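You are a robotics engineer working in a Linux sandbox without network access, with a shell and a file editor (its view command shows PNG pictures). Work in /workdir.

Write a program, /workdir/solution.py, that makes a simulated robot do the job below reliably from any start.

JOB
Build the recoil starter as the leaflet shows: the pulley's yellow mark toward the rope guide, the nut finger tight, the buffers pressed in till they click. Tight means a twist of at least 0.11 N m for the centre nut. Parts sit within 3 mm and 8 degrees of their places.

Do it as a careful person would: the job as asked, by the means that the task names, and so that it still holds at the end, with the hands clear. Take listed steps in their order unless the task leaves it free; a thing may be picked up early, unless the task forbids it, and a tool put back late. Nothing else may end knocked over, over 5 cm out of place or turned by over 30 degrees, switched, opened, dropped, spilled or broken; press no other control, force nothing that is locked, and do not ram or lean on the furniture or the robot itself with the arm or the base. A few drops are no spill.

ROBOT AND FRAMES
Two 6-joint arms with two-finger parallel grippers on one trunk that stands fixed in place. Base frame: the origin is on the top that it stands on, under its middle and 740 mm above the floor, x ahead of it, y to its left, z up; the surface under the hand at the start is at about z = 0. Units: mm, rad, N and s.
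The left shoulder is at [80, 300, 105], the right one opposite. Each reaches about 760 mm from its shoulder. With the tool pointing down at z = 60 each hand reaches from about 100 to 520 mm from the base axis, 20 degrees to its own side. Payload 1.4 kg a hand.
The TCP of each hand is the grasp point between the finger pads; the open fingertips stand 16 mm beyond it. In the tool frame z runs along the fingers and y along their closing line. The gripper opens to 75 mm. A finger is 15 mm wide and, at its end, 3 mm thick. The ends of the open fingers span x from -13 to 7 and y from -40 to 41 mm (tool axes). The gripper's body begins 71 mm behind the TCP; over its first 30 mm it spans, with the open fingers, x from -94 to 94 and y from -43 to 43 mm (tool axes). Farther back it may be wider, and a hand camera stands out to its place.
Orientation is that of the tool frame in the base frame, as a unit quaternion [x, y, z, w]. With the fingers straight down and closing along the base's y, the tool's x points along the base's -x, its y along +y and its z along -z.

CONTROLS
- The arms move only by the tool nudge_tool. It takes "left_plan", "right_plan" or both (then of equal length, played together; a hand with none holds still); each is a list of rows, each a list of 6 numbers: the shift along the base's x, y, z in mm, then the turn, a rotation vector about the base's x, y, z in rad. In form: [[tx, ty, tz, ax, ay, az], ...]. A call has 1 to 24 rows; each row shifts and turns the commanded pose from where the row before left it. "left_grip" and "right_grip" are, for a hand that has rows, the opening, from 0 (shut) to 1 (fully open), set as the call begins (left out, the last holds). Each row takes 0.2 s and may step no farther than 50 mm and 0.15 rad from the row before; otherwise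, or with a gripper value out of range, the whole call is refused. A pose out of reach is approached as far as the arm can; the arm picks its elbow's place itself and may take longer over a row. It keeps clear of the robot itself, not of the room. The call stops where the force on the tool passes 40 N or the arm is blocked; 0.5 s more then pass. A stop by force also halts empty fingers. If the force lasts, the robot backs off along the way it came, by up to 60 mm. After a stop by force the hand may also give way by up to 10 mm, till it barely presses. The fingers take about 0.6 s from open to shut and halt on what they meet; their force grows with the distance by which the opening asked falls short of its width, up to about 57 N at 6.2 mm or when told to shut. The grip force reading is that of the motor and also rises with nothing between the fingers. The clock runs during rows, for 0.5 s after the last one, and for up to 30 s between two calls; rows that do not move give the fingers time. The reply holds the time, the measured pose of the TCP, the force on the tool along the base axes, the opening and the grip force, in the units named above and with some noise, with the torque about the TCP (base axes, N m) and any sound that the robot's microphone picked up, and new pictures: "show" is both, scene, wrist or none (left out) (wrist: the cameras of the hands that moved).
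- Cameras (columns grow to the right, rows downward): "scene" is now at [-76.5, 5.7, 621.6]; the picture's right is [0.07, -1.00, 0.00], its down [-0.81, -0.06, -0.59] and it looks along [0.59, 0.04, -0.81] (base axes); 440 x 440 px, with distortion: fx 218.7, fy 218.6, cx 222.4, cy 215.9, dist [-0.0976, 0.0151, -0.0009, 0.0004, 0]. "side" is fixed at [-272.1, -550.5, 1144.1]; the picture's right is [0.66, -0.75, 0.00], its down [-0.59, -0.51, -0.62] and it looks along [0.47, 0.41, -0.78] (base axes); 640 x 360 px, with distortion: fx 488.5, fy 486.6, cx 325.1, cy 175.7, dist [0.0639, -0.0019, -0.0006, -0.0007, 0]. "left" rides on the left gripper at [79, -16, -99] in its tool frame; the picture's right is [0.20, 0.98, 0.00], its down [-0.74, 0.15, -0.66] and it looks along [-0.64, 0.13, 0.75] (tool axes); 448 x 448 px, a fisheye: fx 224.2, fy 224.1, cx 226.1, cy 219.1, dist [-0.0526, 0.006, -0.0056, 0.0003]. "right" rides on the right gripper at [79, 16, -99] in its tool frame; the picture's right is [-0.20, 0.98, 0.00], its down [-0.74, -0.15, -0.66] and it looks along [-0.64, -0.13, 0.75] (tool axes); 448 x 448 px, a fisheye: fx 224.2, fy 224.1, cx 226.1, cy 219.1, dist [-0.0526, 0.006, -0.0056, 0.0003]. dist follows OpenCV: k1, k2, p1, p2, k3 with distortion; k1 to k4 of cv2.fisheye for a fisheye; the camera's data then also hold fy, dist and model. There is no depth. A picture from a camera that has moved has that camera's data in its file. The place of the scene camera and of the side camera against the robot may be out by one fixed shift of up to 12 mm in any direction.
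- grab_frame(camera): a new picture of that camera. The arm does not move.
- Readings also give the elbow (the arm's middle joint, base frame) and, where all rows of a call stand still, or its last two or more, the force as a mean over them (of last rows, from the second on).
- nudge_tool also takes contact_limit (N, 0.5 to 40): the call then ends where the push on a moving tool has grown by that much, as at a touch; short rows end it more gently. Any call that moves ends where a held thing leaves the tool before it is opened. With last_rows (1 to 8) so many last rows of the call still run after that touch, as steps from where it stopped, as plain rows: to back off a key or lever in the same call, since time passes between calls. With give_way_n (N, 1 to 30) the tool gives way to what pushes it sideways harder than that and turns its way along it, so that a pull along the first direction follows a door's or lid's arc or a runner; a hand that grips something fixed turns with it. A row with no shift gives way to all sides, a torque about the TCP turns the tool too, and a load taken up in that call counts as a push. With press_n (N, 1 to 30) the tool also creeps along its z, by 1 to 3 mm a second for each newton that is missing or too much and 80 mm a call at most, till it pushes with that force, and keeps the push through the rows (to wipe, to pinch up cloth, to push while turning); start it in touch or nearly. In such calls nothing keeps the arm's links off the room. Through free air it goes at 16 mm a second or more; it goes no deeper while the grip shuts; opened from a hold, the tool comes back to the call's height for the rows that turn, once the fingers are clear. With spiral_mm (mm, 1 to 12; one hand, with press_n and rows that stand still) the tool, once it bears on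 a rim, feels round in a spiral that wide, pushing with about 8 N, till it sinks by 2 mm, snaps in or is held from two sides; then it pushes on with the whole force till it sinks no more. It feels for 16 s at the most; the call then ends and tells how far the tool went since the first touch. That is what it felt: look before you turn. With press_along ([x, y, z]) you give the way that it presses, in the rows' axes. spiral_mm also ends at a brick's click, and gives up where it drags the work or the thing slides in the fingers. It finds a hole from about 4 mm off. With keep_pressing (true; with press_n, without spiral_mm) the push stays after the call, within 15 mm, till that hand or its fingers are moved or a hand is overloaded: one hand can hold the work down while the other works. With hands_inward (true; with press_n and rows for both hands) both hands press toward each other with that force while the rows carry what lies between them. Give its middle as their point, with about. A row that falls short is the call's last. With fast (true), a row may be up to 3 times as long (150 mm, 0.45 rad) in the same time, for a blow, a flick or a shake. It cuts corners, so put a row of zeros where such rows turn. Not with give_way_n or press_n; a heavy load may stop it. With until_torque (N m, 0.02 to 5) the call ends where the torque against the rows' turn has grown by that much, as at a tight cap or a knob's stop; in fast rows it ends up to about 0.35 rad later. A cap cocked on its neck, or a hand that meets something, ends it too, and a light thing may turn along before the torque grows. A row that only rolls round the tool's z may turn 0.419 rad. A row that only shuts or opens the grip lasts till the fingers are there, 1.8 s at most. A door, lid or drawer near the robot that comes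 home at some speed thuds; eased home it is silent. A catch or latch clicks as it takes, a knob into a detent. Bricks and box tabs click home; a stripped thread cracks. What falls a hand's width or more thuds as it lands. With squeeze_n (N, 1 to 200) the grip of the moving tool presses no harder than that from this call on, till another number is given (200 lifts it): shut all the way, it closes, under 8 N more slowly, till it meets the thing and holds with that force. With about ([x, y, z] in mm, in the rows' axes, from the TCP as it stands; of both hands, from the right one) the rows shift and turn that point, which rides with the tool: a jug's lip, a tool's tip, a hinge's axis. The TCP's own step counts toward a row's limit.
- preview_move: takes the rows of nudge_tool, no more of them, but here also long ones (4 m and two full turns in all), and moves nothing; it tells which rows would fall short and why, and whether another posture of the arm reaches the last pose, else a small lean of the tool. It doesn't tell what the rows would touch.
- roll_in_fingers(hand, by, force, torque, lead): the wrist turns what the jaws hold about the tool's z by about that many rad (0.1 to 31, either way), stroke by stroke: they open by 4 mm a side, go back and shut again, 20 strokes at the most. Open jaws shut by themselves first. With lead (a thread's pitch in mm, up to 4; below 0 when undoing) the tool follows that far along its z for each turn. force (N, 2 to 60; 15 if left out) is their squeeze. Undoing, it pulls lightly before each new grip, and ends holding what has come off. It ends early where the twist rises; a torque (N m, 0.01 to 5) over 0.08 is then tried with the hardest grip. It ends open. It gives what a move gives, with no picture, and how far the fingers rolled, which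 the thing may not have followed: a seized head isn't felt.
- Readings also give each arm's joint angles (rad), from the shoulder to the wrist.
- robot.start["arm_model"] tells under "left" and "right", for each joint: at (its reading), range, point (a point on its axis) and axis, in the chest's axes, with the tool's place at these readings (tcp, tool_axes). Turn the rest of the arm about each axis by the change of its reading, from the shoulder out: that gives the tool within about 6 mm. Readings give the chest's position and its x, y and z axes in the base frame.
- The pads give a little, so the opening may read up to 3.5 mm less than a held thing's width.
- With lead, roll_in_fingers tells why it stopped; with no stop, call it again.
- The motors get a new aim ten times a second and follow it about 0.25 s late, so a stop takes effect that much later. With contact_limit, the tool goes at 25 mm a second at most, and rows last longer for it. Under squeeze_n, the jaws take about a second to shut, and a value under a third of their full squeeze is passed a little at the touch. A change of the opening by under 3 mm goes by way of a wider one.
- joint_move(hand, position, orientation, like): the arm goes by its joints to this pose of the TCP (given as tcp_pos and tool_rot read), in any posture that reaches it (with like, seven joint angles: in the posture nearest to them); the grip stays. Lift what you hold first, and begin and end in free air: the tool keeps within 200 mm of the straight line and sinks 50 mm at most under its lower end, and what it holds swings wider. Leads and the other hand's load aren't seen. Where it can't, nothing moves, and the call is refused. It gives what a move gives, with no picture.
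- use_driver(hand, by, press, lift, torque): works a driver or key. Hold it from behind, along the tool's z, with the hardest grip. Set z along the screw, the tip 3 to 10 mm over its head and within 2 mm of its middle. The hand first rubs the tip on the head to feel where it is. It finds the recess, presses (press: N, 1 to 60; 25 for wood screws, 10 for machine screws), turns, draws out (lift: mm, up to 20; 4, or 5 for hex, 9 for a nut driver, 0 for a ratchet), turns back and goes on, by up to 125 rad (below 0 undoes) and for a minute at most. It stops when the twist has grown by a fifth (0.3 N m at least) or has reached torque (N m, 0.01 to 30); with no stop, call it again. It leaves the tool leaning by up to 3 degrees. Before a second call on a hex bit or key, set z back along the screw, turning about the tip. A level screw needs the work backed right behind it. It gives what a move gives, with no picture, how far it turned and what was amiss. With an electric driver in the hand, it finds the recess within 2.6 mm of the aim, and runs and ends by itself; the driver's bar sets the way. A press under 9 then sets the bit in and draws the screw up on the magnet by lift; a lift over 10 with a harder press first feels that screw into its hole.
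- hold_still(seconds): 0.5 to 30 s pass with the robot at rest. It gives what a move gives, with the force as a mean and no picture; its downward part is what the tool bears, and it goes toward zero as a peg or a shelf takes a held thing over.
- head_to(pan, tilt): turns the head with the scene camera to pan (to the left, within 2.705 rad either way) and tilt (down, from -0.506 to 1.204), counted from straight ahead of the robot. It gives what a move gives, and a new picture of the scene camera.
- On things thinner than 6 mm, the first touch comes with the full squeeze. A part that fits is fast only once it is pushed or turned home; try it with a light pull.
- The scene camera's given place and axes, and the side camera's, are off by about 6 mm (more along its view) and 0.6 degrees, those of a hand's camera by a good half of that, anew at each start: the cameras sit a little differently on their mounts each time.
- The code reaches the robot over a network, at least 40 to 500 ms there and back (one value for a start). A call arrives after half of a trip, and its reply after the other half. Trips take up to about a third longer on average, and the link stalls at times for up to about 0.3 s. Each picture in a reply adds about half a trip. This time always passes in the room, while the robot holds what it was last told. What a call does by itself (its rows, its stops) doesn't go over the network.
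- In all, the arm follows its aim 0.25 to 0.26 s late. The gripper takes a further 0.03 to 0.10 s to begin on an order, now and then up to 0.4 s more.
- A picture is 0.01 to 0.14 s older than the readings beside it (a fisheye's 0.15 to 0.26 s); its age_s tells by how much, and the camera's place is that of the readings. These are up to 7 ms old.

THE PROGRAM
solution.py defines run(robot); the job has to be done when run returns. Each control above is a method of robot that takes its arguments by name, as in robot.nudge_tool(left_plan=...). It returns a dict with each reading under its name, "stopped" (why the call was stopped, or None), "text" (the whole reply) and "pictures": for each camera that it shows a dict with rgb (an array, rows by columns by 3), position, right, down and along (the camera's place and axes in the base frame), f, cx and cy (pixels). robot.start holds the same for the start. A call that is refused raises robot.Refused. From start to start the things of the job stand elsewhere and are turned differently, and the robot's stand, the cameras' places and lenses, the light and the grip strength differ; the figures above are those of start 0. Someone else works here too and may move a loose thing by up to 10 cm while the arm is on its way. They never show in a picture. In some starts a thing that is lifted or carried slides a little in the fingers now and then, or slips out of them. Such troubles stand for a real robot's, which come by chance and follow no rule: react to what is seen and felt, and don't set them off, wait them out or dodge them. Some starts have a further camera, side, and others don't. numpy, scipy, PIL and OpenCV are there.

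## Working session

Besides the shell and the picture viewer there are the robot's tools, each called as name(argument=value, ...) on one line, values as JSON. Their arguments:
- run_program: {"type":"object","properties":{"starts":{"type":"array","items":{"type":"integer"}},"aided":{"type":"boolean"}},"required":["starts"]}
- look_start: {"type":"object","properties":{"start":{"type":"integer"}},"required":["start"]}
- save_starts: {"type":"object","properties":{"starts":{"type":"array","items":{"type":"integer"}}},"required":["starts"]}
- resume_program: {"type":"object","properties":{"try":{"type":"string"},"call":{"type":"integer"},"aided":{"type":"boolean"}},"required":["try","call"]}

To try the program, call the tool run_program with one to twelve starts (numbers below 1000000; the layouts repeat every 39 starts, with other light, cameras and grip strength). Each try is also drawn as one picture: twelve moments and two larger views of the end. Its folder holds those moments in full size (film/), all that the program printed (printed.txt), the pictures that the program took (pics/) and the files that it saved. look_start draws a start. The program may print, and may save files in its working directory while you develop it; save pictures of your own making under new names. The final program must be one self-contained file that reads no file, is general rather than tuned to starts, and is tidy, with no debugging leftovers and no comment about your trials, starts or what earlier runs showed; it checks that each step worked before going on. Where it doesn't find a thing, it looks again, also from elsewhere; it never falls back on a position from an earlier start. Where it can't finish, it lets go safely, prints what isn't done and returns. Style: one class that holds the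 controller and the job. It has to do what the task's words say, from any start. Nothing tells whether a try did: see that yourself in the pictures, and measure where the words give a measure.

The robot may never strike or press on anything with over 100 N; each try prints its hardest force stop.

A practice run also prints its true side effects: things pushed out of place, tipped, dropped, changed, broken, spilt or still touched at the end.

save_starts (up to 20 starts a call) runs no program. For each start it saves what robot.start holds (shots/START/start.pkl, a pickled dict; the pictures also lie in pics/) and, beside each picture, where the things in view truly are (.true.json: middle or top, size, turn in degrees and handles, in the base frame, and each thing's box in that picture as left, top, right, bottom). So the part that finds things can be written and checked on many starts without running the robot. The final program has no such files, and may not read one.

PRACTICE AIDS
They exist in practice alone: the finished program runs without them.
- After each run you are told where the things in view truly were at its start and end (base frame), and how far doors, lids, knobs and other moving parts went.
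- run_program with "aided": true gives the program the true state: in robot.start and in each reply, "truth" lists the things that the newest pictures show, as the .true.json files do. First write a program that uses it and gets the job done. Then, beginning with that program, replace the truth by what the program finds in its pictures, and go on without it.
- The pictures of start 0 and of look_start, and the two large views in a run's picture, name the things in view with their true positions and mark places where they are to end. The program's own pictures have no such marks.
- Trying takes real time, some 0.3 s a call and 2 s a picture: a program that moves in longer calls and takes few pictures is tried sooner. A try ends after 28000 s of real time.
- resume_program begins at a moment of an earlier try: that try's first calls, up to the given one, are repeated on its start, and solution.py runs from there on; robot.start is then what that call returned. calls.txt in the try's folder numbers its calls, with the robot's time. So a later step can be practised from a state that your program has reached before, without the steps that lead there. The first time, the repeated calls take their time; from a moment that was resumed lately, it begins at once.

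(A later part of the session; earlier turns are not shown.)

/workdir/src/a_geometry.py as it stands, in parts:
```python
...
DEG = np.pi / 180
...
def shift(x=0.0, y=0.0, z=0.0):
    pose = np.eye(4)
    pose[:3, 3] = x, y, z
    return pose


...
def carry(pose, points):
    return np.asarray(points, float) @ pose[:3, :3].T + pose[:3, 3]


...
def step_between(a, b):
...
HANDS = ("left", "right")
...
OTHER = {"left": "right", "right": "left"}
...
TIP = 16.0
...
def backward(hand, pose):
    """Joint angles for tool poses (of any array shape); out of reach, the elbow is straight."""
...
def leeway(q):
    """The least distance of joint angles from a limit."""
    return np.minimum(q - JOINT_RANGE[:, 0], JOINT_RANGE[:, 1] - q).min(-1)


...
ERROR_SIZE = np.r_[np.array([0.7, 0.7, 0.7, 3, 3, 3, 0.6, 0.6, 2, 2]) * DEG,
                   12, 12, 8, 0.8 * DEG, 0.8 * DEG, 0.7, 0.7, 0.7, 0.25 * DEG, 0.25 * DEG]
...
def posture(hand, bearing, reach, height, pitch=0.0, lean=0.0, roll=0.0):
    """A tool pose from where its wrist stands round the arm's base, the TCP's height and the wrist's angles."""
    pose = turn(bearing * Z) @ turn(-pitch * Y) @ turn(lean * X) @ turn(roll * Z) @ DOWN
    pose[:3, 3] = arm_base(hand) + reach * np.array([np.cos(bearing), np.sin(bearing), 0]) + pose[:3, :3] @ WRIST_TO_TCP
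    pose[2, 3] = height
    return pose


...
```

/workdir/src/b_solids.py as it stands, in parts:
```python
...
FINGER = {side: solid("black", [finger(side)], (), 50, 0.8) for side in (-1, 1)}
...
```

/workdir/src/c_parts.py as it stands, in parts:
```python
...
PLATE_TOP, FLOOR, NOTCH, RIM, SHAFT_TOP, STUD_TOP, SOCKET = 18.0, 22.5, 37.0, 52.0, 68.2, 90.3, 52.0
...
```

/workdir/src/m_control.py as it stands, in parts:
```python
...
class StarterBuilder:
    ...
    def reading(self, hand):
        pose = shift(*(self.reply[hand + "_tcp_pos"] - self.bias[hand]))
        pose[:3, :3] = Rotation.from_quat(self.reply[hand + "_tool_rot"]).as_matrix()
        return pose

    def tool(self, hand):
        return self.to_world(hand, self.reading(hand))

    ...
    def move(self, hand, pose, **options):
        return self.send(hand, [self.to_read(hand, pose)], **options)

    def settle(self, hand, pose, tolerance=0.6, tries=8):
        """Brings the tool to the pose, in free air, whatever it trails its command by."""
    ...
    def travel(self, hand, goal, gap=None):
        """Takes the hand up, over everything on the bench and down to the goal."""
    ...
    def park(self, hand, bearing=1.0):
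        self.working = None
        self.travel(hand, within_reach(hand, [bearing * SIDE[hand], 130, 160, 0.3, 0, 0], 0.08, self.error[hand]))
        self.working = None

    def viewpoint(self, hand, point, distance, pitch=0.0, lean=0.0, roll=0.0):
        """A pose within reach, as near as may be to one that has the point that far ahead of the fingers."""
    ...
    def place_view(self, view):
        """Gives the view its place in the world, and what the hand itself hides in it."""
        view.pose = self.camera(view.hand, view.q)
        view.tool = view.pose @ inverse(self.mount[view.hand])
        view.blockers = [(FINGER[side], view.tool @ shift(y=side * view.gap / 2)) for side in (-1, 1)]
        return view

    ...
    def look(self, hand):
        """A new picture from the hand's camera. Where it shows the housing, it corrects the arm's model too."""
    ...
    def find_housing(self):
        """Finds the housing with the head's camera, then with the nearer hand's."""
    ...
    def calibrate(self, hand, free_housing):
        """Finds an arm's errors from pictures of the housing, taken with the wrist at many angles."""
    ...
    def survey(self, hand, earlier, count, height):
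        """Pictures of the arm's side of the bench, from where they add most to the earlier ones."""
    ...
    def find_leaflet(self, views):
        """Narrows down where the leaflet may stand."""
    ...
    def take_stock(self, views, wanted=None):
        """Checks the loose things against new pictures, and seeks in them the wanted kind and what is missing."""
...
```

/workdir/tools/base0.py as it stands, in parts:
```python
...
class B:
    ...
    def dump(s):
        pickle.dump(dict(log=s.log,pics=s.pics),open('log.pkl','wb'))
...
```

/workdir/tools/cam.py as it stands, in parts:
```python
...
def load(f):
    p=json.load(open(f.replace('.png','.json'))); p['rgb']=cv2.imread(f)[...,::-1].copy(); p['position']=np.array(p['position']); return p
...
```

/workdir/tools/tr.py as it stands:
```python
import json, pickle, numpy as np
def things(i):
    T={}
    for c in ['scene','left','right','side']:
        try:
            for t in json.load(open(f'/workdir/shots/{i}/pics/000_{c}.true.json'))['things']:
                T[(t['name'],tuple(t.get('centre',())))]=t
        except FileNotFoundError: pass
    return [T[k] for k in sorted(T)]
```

View /workdir/start0/pics/000_scene.png

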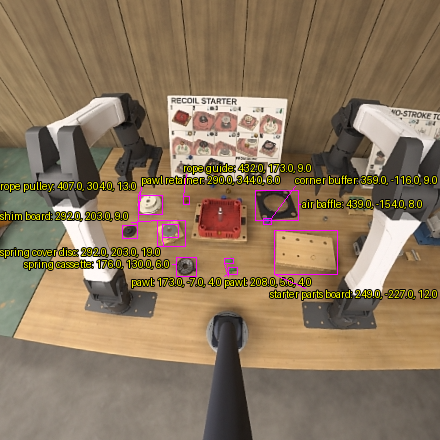

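```bash
cd /workdir; head -12 runs/009_start0/calls.txt; tail -3 runs/009_start0/calls.txt; grep -c '^#' runs/009_start0/raw.txt; head -40 runs/009_start0/raw.txt | cut -c1-200; ./py -c "
from dev import *
from tr import things
for t in things(0)[:6]: print(t)
for z in (20,60,80,100,120,140):
  for p in (0,10,20,40):
    ok=[r for r in range(60,600,5) if leeway(backward('left',posture('left',0,r,z,p*DEG)))>0.03]
    print(z,p,(ok[0],ok[-1]) if ok else None,end=' | ')
  print()
"
```

```text
1 2.8 s nudge_tool
2 5.2 s nudge_tool
3 8.2 s nudge_tool
4 10.7 s nudge_tool
5 16.2 s nudge_tool
6 17.3 s nudge_tool
7 17.5 s grab_frame
8 20.7 s nudge_tool
9 20.9 s grab_frame
10 26.6 s nudge_tool
11 26.8 s grab_frame
12 30.6 s nudge_tool
66 149.6 s grab_frame
67 151.6 s nudge_tool
68 151.8 s grab_frame
68
# 1 nudge_tool {'left_plan': ([-202.09, 2.7, 39.4, 0.0, -0.31, 0.0], 11)}
time_s: 2.8
left_tcp_pos: [198.4, 299.7, 159.7]
left_tool_rot: [0.0, 0.988, 0.0, 0.154]
left_wrist_force: [-1.1, -0.8, -1.0]
left_torque: [0.05, -0.01, 0.0]
left_finger_gap: 75.1
left_grip_force: 0.0
left_joint angles: [0.002, -0.611, 0.0, 2.096, 1.347, 1.571, 0.002]
left_elbow: [-71.2, 303.0, 318.9]
right_tcp_pos: [395.4, -296.6, 122.9]
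right_tool_rot: [0.0, 1.0, 0.002, -0.019]
right_wrist_force: [0.5, 0.4, 0.0]
right_torque: [0.01, 0.0, 0.04]
right_finger_gap: 75.0
right_grip_force: 0.0
right_joint angles: [0.007, 0.459, 0.0, 1.274, 1.447, 1.567, 0.007]
right_elbow: [196.4, -300.9, 340.0]
left joints allow a turn about the tool's z of: [2.443, -2.443]
chest position: [0.0, 0.0, 105.0]
chest axes: [[1.0, 0.0, 0.0], [0.0, 1.0, 0.0], [0.0, 0.0, 1.0]]
head pan, tilt: [0.068, 0.941]
# 2 nudge_tool {'left_plan': ([-63.03, 115.37, 0.0, -0.0, -0.0, 1.0], 8)}
time_s: 5.2
left_tcp_pos: [132.4, 414.4, 157.6]
left_tool_rot: [-0.477, 0.867, 0.071, 0.125]
left_wrist_force: [0.8, -0.5, 0.8]
left_torque: [-0.03, 0.05, 0.02]
left_finger_gap: 75.1
left_grip_force: 0.1
left_joint angles: [-1.004, -0.607, 0.0, 2.101, 1.36, 1.574, 0.002]
left_elbow: [-8.4, 191.4, 324.0]
right_tcp_pos: [395.4, -296.6, 122.9]
right_tool_rot: [0.0, 1.0, 0.002, -0.019]
right_wrist_force: [0.1, 0.6, 0.0]
right_torque: [0.0, -0.01, 0.0]
right_finger_gap: 75.0
right_grip_force: 0.1
right_joint angles: [0.007, 0.459, 0.0, 1.274, 1.447, 1.567, 0.007]
right_elbow: [196.4, -300.9, 340.0]
{'name': 'air baffle', 'centre': [439.0, -154.0, 8.0], 'size': [132.0, 132.0, 15.0], 'yaw': -81.0, 'tilt': 0, 'foot_top_z': [0.0, 15.0], 'box': [356, 187, 397, 219]}
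{'name': 'centre nut', 'centre': [380.0, -323.0, 6.0], 'size': [14.0, 16.0, 12.0], 'yaw': -130.0, 'tilt': 0, 'foot_top_z': [0.0, 12.0], 'box': [420, 255, 427, 262]}
{'name': 'corner buffer', 'centre': [359.0, -116.0, 9.0], 'size': [19.0, 19.0, 21.0], 'yaw': -29.0, 'tilt': 90, 'foot_top_z': [-4.0, 23.0], 'box': [355, 215, 361, 224]}
{'name': 'corner buffer', 'centre': [433.0, -21.0, 11.0], 'size': [19.0, 19.0, 21.0], 'yaw': 104.0, 'tilt': 0, 'foot_top_z': [0.0, 21.0], 'box': [345, 181, 352, 189]}
{'name': 'corner buffer', 'centre': [443.0, 36.0, 11.0], 'size': [19.0, 19.0, 21.0], 'yaw': 110.0, 'tilt': 0, 'foot_top_z': [0.0, 21.0], 'box': [333, 170, 339, 177]}
{'name': 'corner buffer', 'centre': [508.0, 82.0, 11.0], 'size': [19.0, 19.0, 21.0], 'yaw': 66.0, 'tilt': 0, 'foot_top_z': [0.0, 21.0], 'box': [335, 150, 342, 158]}
20 0 (60, 505) | 20 10 (60, 520) | 20 20 (60, 530) | 20 40 (60, 560) | 
60 0 (60, 480) | 60 10 (60, 505) | 60 20 (60, 515) | 60 40 (60, 550) | 
80 0 (70, 465) | 80 10 (60, 495) | 80 20 (60, 510) | 80 40 (60, 540) | 
100 0 (90, 450) | 100 10 (60, 485) | 100 20 (60, 500) | 100 40 (60, 535) | 
120 0 (115, 425) | 120 10 (75, 465) | 120 20 (60, 485) | 120 40 (60, 525) | 
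140 0 (145, 395) | 140 10 (90, 450) | 140 20 (60, 475) | 140 40 (60, 515) | 
```

```bash
cd /workdir; cat > tools/debug_head.py <<'EOF'
import pickle, time, traceback, glob, os
np.set_printoptions(precision=2, suppress=True, linewidth=200)
UNITS = np.array([1, 1, 1, DEG, DEG, DEG])
CALLS = [0, 0, 0.0]
_LOG = [None]
NAME={'spring cassette':'cassette','spring cover disc':'disc','rope pulley':'pulley','pawl':'pawl','friction bush':'bush','pawl retainer':'retainer','centre nut':'nut','rope guide':'guide','air baffle':'baffle','corner buffer':'buffer','shim board':'shim board','starter parts board':'parts board'}
def DEBUG(*a):
    if _LOG[0] is None:
        print(*a)
    else:
        print('[c%d p%d t%.0f]' % tuple(CALLS), *[('%.2f' % x if isinstance(x, float) else x) for x in a], file=_LOG[0], flush=True)
class Spy:
    def __init__(s, robot):
        s.r = robot; s.start = robot.start; s.Refused = robot.Refused; s.last_truth = robot.start.get('truth'); _LOG[0] = open('log.txt', 'w'); s.raw = open('raw.txt', 'w')
    def __getattr__(s, name):
        def f(**k):
            o = getattr(s.r, name)(**k); CALLS[0] += 1; CALLS[1] += len(o.get('pictures') or {}); CALLS[2] = o.get('time_s', CALLS[2])
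            s.last_truth = o.get('truth')
            print('#', CALLS[0], name, {a: (np.round(np.sum(b, 0), 2).tolist(), len(b)) if 'plan' in a else b for a, b in k.items()}, file=s.raw); print(o.get('text'), file=s.raw, flush=True)
            return o
        return f
def pack(v):
    d = {k: x for k, x in vars(v).items() if k not in ('blockers', 'rgb')}; d['png'] = cv2.imencode('.png', v.rgb)[1]; return d
def unpack(d):
    v = SimpleNamespace(**d); v.rgb = cv2.imdecode(v.png, 1); del v.png
    v.blockers = [(FINGER[side], v.tool @ shift(y=side * v.gap / 2)) for side in (-1, 1)]; return v
def CK(b, tag=''):
    state = {k: x for k, x in vars(b).items() if k not in ('robot', 'reply', 'snapshot', 'views')}
    pickle.dump(dict(state=state, calls=list(CALLS)), open('ck_%d_%.1f.pkl' % (CALLS[0], CALLS[2]), 'wb'))
    return 'CK %s cpu %.0f' % (tag, time.process_time())
def begin(robot):
    """A spied builder; on a resumed run, with the state of the newest checkpoint of that moment."""
    R = Spy(robot); t = robot.start['time_s']; b = StarterBuilder(R)
    if t > 0:
        f = max(glob.glob('/workdir/runs/*/ck_*_%.1f.pkl' % t), key=os.path.getmtime); S = pickle.load(open(f, 'rb'))
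        vars(b).update(S['state']); CALLS[:] = S['calls']; DEBUG('resumed', f)
    snap = b.snapshot
    def snapshot(h):
        v = snap(h); v.truth = R.last_truth; v.call = CALLS[0]
        with open('views.pkl', 'ab') as o:
            d = pack(v); d['png'] = cv2.imencode('.webp', v.rgb, [cv2.IMWRITE_WEBP_QUALITY, 101])[1] if 0 else None
            d.update(n=len(R.shots), housing=b.housing); pickle.dump(d, o)
        R.shots.append(v); return v
    R.shots = []; b.snapshot = snapshot
    return R, b, t > 0
def TRUE(b, kind):
    return [(t['centre'], t['yaw'], t['tilt']) for t in (getattr(b.robot, 'last_truth', None) or []) if NAME.get(t['name']) == kind]
EOF
cat > mains/touch.py <<'EOF'

def run(robot):
    R, b, resumed = begin(robot)
    try:
        if not resumed:
            V = []
            for h in HANDS: b.park(h, 0); b.park(h)
            first = b.find_housing()
            for h in (first, OTHER[first]):
                V += b.calibrate(h, h == first); V += b.survey(h, V, 7, 170)
                DEBUG(h, b.error[h] / ERROR_SIZE)
            V = [b.place_view(v) for v in V]
            pickle.dump(dict(views=[pack(v) for v in V], state={k: x for k, x in vars(b).items() if k not in ('robot', 'reply', 'snapshot')}), open('survey.pkl', 'wb'))
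            b.find_leaflet(V); b.take_stock(V); DEBUG(CK(b))
        h = 'left'
        spot = carry(b.housing, [-77, -36, PLATE_TOP])
        P = b.viewpoint(h, spot, TIP + 50, 0, 0, 0.6); b.travel(h, P, 0); b.look(h)
        def st(tag): DEBUG(tag, 'tip', carry(b.tool(h), TIP * Z) - spot, 'lag', step_between(b.reading(h), b.command[h]) / UNITS, 'F', b.reply[h + '_wrist_force'], b.reply[h + '_torque'], b.reply['stopped'])
        P = shift(z=-44) @ P; b.settle(h, P); st('above')
        for dz in (-2, -2, -2, -2, -2, -4, -4, -4, 4, 4, 4):
            P = shift(z=dz) @ P; b.move(h, P, stride=2, rest=2); st(dz)
        for d in (X, X, X, -X, -X, -X, -X, Y, Y, Y, -Y, -Y, -Y, -Y):
            P = shift(*1.5 * d) @ P; b.move(h, P, stride=2, rest=2); st(d)
        for dz in (2, 2, 2, 2):
            P = shift(z=dz) @ P; b.move(h, P, stride=2, rest=2); st(dz)
        b.move(h, shift(z=-12) @ P, stride=1.5, contact_limit=3); st('limit3')
        b.move(h, shift(z=50) @ P); st('up')
    except Exception: print(traceback.format_exc()[-600:])
EOF
./build mains/touch.py
```

```text
1253 solution.py
```

run_program(starts=[0], aided=true)

```text
start 0: the program ran to its end; ended at 241 s after 108 calls; force stops 0; side effects: none; picture: runs/010_start0/film.png
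truly, at the start (base frame, mm): spring cassette middle [176.0, 130.0, 6.0], turned -106.0 degrees; spring cover disc middle [292.0, 203.0, 19.0], turned -60.0 degrees; rope pulley middle [407.0, 304.0, 13.0], turned 180.0 degrees; pawl middle [208.0, 5.0, 4.0], turned -99.0 degrees; pawl middle [173.0, -7.0, 4.0], turned 96.0 degrees; friction bush middle [490.0, 20.0, 5.0], turned 124.0 degrees; pawl retainer middle [290.0, 344.0, 6.0], turned 61.0 degrees; rope guide middle [432.0, 173.0, 9.0], turned -143.0 degrees; air baffle middle [439.0, -154.0, 8.0], turned -81.0 degrees; centre nut middle [380.0, -323.0, 6.0], turned -130.0 degrees; corner buffer middle [443.0, 36.0, 11.0], turned 110.0 degrees; corner buffer middle [359.0, -116.0, 9.0], turned -29.0 degrees; corner buffer middle [508.0, 82.0, 11.0], turned 66.0 degrees; corner buffer middle [433.0, -21.0, 11.0], turned 104.0 degrees; shim board middle [292.0, 203.0, 9.0], turned -60.0 degrees; starter parts board middle [249.0, -227.0, 12.0], turned -95.0 degrees
truly, at the end (base frame, mm): spring cassette middle [176.0, 130.0, 6.0], turned -106.0 degrees; spring cover disc middle [292.0, 203.0, 19.0], turned -60.0 degrees; rope pulley middle [407.0, 304.0, 13.0], turned 180.0 degrees; pawl middle [208.0, 5.0, 4.0], turned -99.0 degrees; pawl middle [173.0, -7.0, 4.0], turned 96.0 degrees; friction bush middle [490.0, 20.0, 5.0], turned 124.0 degrees; pawl retainer middle [290.0, 344.0, 6.0], turned 61.0 degrees; rope guide middle [432.0, 173.0, 9.0], turned -143.0 degrees; air baffle middle [439.0, -154.0, 8.0], turned -81.0 degrees; centre nut middle [380.0, -323.0, 6.0], turned -130.0 degrees; corner buffer middle [443.0, 36.0, 11.0], turned 110.0 degrees; corner buffer middle [359.0, -116.0, 9.0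], turned -29.0 degrees; corner buffer middle [508.0, 82.0, 11.0], turned 66.0 degrees; corner buffer middle [433.0, -21.0, 11.0], turned 104.0 degrees; shim board middle [292.0, 203.0, 9.0], turned -60.0 degrees; cylinder barrel middle [255.0, -428.0, 30.0], turned -90.0 degrees
```

```bash
cd /workdir; grep -v 'cand\|  housing' runs/010_start0/log.txt | cut -c1-190; cp runs/010_start0/survey.pkl data/sv0.pkl
```

```text
[c23 p9 t48] mount left 0.76 [ 3.42 -3.07 -1.84 -0.01  0.02  0.06]
[c38 p16 t78] left [-4.63 -0.03 -0.31 -1.27 -0.6  -0.66  0.29  0.12  0.19  0.04 -2.98  0.49  0.12  0.96 -0.43 -1.05  0.19  0.01 -0.56 -0.88]
[c56 p24 t121] mount right 0.71 [-4.76 -3.95  7.75  0.14  0.03 -0.01]
[c72 p31 t160] right [ 3.49 -0.    0.59 -0.73 -0.46 -0.01  1.12  0.58 -0.04  0.24  0.35  0.34  0.03 -0.31 -0.79 -0.36  0.13  0.13  0.09 -0.32]
[c72 p31 t160] leaflet 0.70 [-2.    5.48  0.64  0.74 -0.4  -0.43]
[c72 p31 t160] CK  cpu 32
[c77 p32 t198] above tip [ 0.38 -0.34  6.05] lag [0. 0. 0. 0. 0. 0.] F [-0.8, 1.8, 0.8] [0.04, -0.01, -0.01] None
[c78 p32 t200] -2 tip [ 0.52 -0.41  3.65] lag [-0.49  0.42  0.37  0.1  -0.02 -0.26] F [-1.2, 0.4, 0.8] [0.02, 0.03, -0.01] None
[c79 p32 t201] -2 tip [ 0.13 -0.22  1.95] lag [-0.12  0.21  0.07  0.11 -0.03 -0.14] F [1.0, -0.3, -0.1] [-0.03, 0.0, 0.0] None
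[c80 p32 t203] -2 tip [ 0.67 -0.99  0.44] lag [-0.64  0.99 -0.42  0.11 -0.03 -0.14] F [-0.3, -0.1, 1.0] [-0.01, 0.02, -0.01] None
[c81 p32 t204] -2 tip [ 1.01 -0.87  0.07] lag [-0.97  0.88 -2.02  0.11  0.09 -0.14] F [1.2, -0.5, 1.5] [0.01, -0.02, -0.04] None
[c82 p32 t205] -2 tip [ 1.11 -0.86 -0.03] lag [-1.1   0.86 -3.92  0.1   0.09 -0.25] F [0.0, -1.0, 3.9] [0.05, -0.08, 0.01] None
[c83 p32 t207] -4 tip [ 1.11 -0.65  0.07] lag [-1.15  0.63 -8.01  0.1   0.09 -0.25] F [0.9, -0.5, 6.4] [0.02, -0.08, 0.0] None
[c84 p32 t208] -4 tip [ 0.79 -1.15  0.06] lag [ -0.8    1.   -11.9    0.33   0.32  -0.14] F [1.2, -0.5, 9.0] [0.04, 0.01, 0.0] None
[c85 p32 t210] -4 tip [ 0.88 -1.05 -0.04] lag [ -0.96   0.87 -15.8    0.45   0.21  -0.15] F [2.1, -0.4, 10.7] [0.01, -0.06, 0.0] None
[c86 p32 t211] 4 tip [ 1.08 -0.74  0.09] lag [ -1.1    0.6  -11.9    0.56   0.22  -0.26] F [0.7, 0.1, 8.2] [0.01, -0.04, 0.01] None
[c87 p32 t213] 4 tip [ 1.18 -0.73  0.19] lag [-1.15  0.63 -8.01  0.56  0.22 -0.26] F [0.3, 0.3, 5.4] [0.0, -0.02, -0.02] None
[c88 p32 t214] 4 tip [ 1.07 -0.73  0.27] lag [-1.    0.66 -4.12  0.44  0.21 -0.26] F [-0.7, 1.1, 2.5] [0.0, -0.08, 0.05] None
[c89 p32 t216] [1. 0. 0.] tip [ 1.12 -0.7   0.21] lag [ 0.38  0.55 -4.12  0.44 -0.01 -0.27] F [-0.8, 0.1, 2.9] [0.0, -0.09, 0.03] None
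[c90 p32 t217] [1. 0. 0.] tip [ 1.38 -0.46  0.25] lag [ 1.55  0.24 -4.22  0.33 -0.13 -0.04] F [-1.4, 0.5, 2.1] [0.01, -0.04, 0.01] None
[c91 p32 t218] [1. 0. 0.] tip [ 1.46 -0.33  0.23] lag [ 2.93  0.03 -4.22  0.22 -0.13  0.08] F [-1.3, -0.5, 2.7] [-0.06, -0.04, 0.01] None
[c92 p32 t219] [-1. -0. -0.] tip [ 1.17 -0.77  0.22] lag [ 1.75  0.54 -4.22  0.22 -0.13  0.08] F [-1.3, -0.4, 2.3] [-0.01, -0.07, 0.01] None
[c93 p32 t221] [-1. -0. -0.] tip [ 1.07 -0.88  0.22] lag [ 0.38  0.75 -4.22  0.23 -0.14  0.2 ] F [0.5, 0.4, 3.9] [-0.01, -0.02, 0.01] None
[c94 p32 t222] [-1. -0. -0.] tip [ 0.78 -1.13  0.14] lag [-0.8   1.06 -4.12  0.35 -0.14  0.19] F [2.1, -0.7, 4.0] [-0.01, 0.01, -0.02] None
[c95 p32 t223] [-1. -0. -0.] tip [ 0.49 -1.43  0.06] lag [-1.87  1.38 -3.92  0.58  0.2   0.31] F [0.8, -0.4, 4.0] [-0.01, 0.01, 0.02] None
[c96 p32 t225] [0. 1. 0.] tip [ 0.83 -0.69  0.22] lag [-2.14  2.13 -4.03  0.56  0.44  0.2 ] F [1.0, -0.5, 4.4] [0.03, 0.01, -0.02] None
[c97 p32 t226] [0. 1. 0.] tip [ 1.06 -0.39  0.18] lag [-2.31  3.28 -3.93  0.66  0.58  0.09] F [0.6, -0.3, 3.4] [-0.01, 0.0, 0.01] None
[c98 p32 t227] [0. 1. 0.] tip [1.31 0.1  0.05] lag [-2.48  4.23 -3.74  0.88  0.71  0.08] F [1.1, -1.0, 3.6] [0.01, -0.01, 0.03] None
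[c99 p32 t228] [-0. -1. -0.] tip [ 0.91 -0.34  0.05] lag [-2.11  3.18 -3.73  0.89  0.7   0.08] F [0.2, -1.1, 4.1] [0.05, 0.03, -0.01] None
[c100 p32 t230] [-0. -1. -0.] tip [ 0.42 -1.11  0.03] lag [-1.64  2.43 -3.73  0.9   0.68  0.31] F [0.6, 0.5, 4.1] [-0.04, -0.03, -0.03] None
[c101 p32 t231] [-0. -1. -0.] tip [ 0.4  -1.21  0.11] lag [-1.67  1.08 -3.82  0.92  0.55  0.31] F [0.1, 0.6, 3.7] [-0.04, 0.01, -0.01] None
[c102 p32 t232] [-0. -1. -0.] tip [ 0.26 -1.57  0.04] lag [-1.61  0.02 -3.81  0.58  0.52  0.32] F [-0.3, 1.4, 2.7] [-0.01, -0.03, -0.02] None
[c103 p32 t234] 2 tip [ 0.15 -1.56  0.11] lag [-1.48  0.04 -1.91  0.47  0.52  0.32] F [0.1, 1.1, 1.8] [-0.03, -0.01, 0.04] None
[c104 p32 t235] 2 tip [-1.05 -1.31  0.64] lag [-0.35 -0.25 -0.52  0.36  0.29  0.32] F [-0.4, 0.9, -0.2] [0.01, 0.0, -0.05] None
[c105 p32 t236] 2 tip [-1.94 -1.14  1.07] lag [ 0.47 -0.43  0.98  0.25  0.06  0.32] F [-0.6, 0.3, 0.5] [-0.01, 0.0, -0.02] None
[c106 p32 t238] 2 tip [-1.88 -1.22  2.02] lag [ 0.4  -0.32  1.98  0.13 -0.06  0.32] F [-0.4, 0.8, 0.0] [0.02, 0.0, -0.01] None
[c107 p32 t239] limit3 tip [-2.11 -1.3   0.97] lag [0. 0. 0. 0. 0. 0.] F [-0.3, -0.5, 0.4] [-0.02, 0.02, -0.03] stopped in row 5 (left hand): the force on the tool changed by as much as was 
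[c108 p32 t240] up tip [-1.67 -2.21 52.21] lag [ 0.06  0.77  1.63 -0.22 -0.51 -0.14] F [0.8, -0.9, -0.8] [-0.01, 0.01, -0.01] None
```

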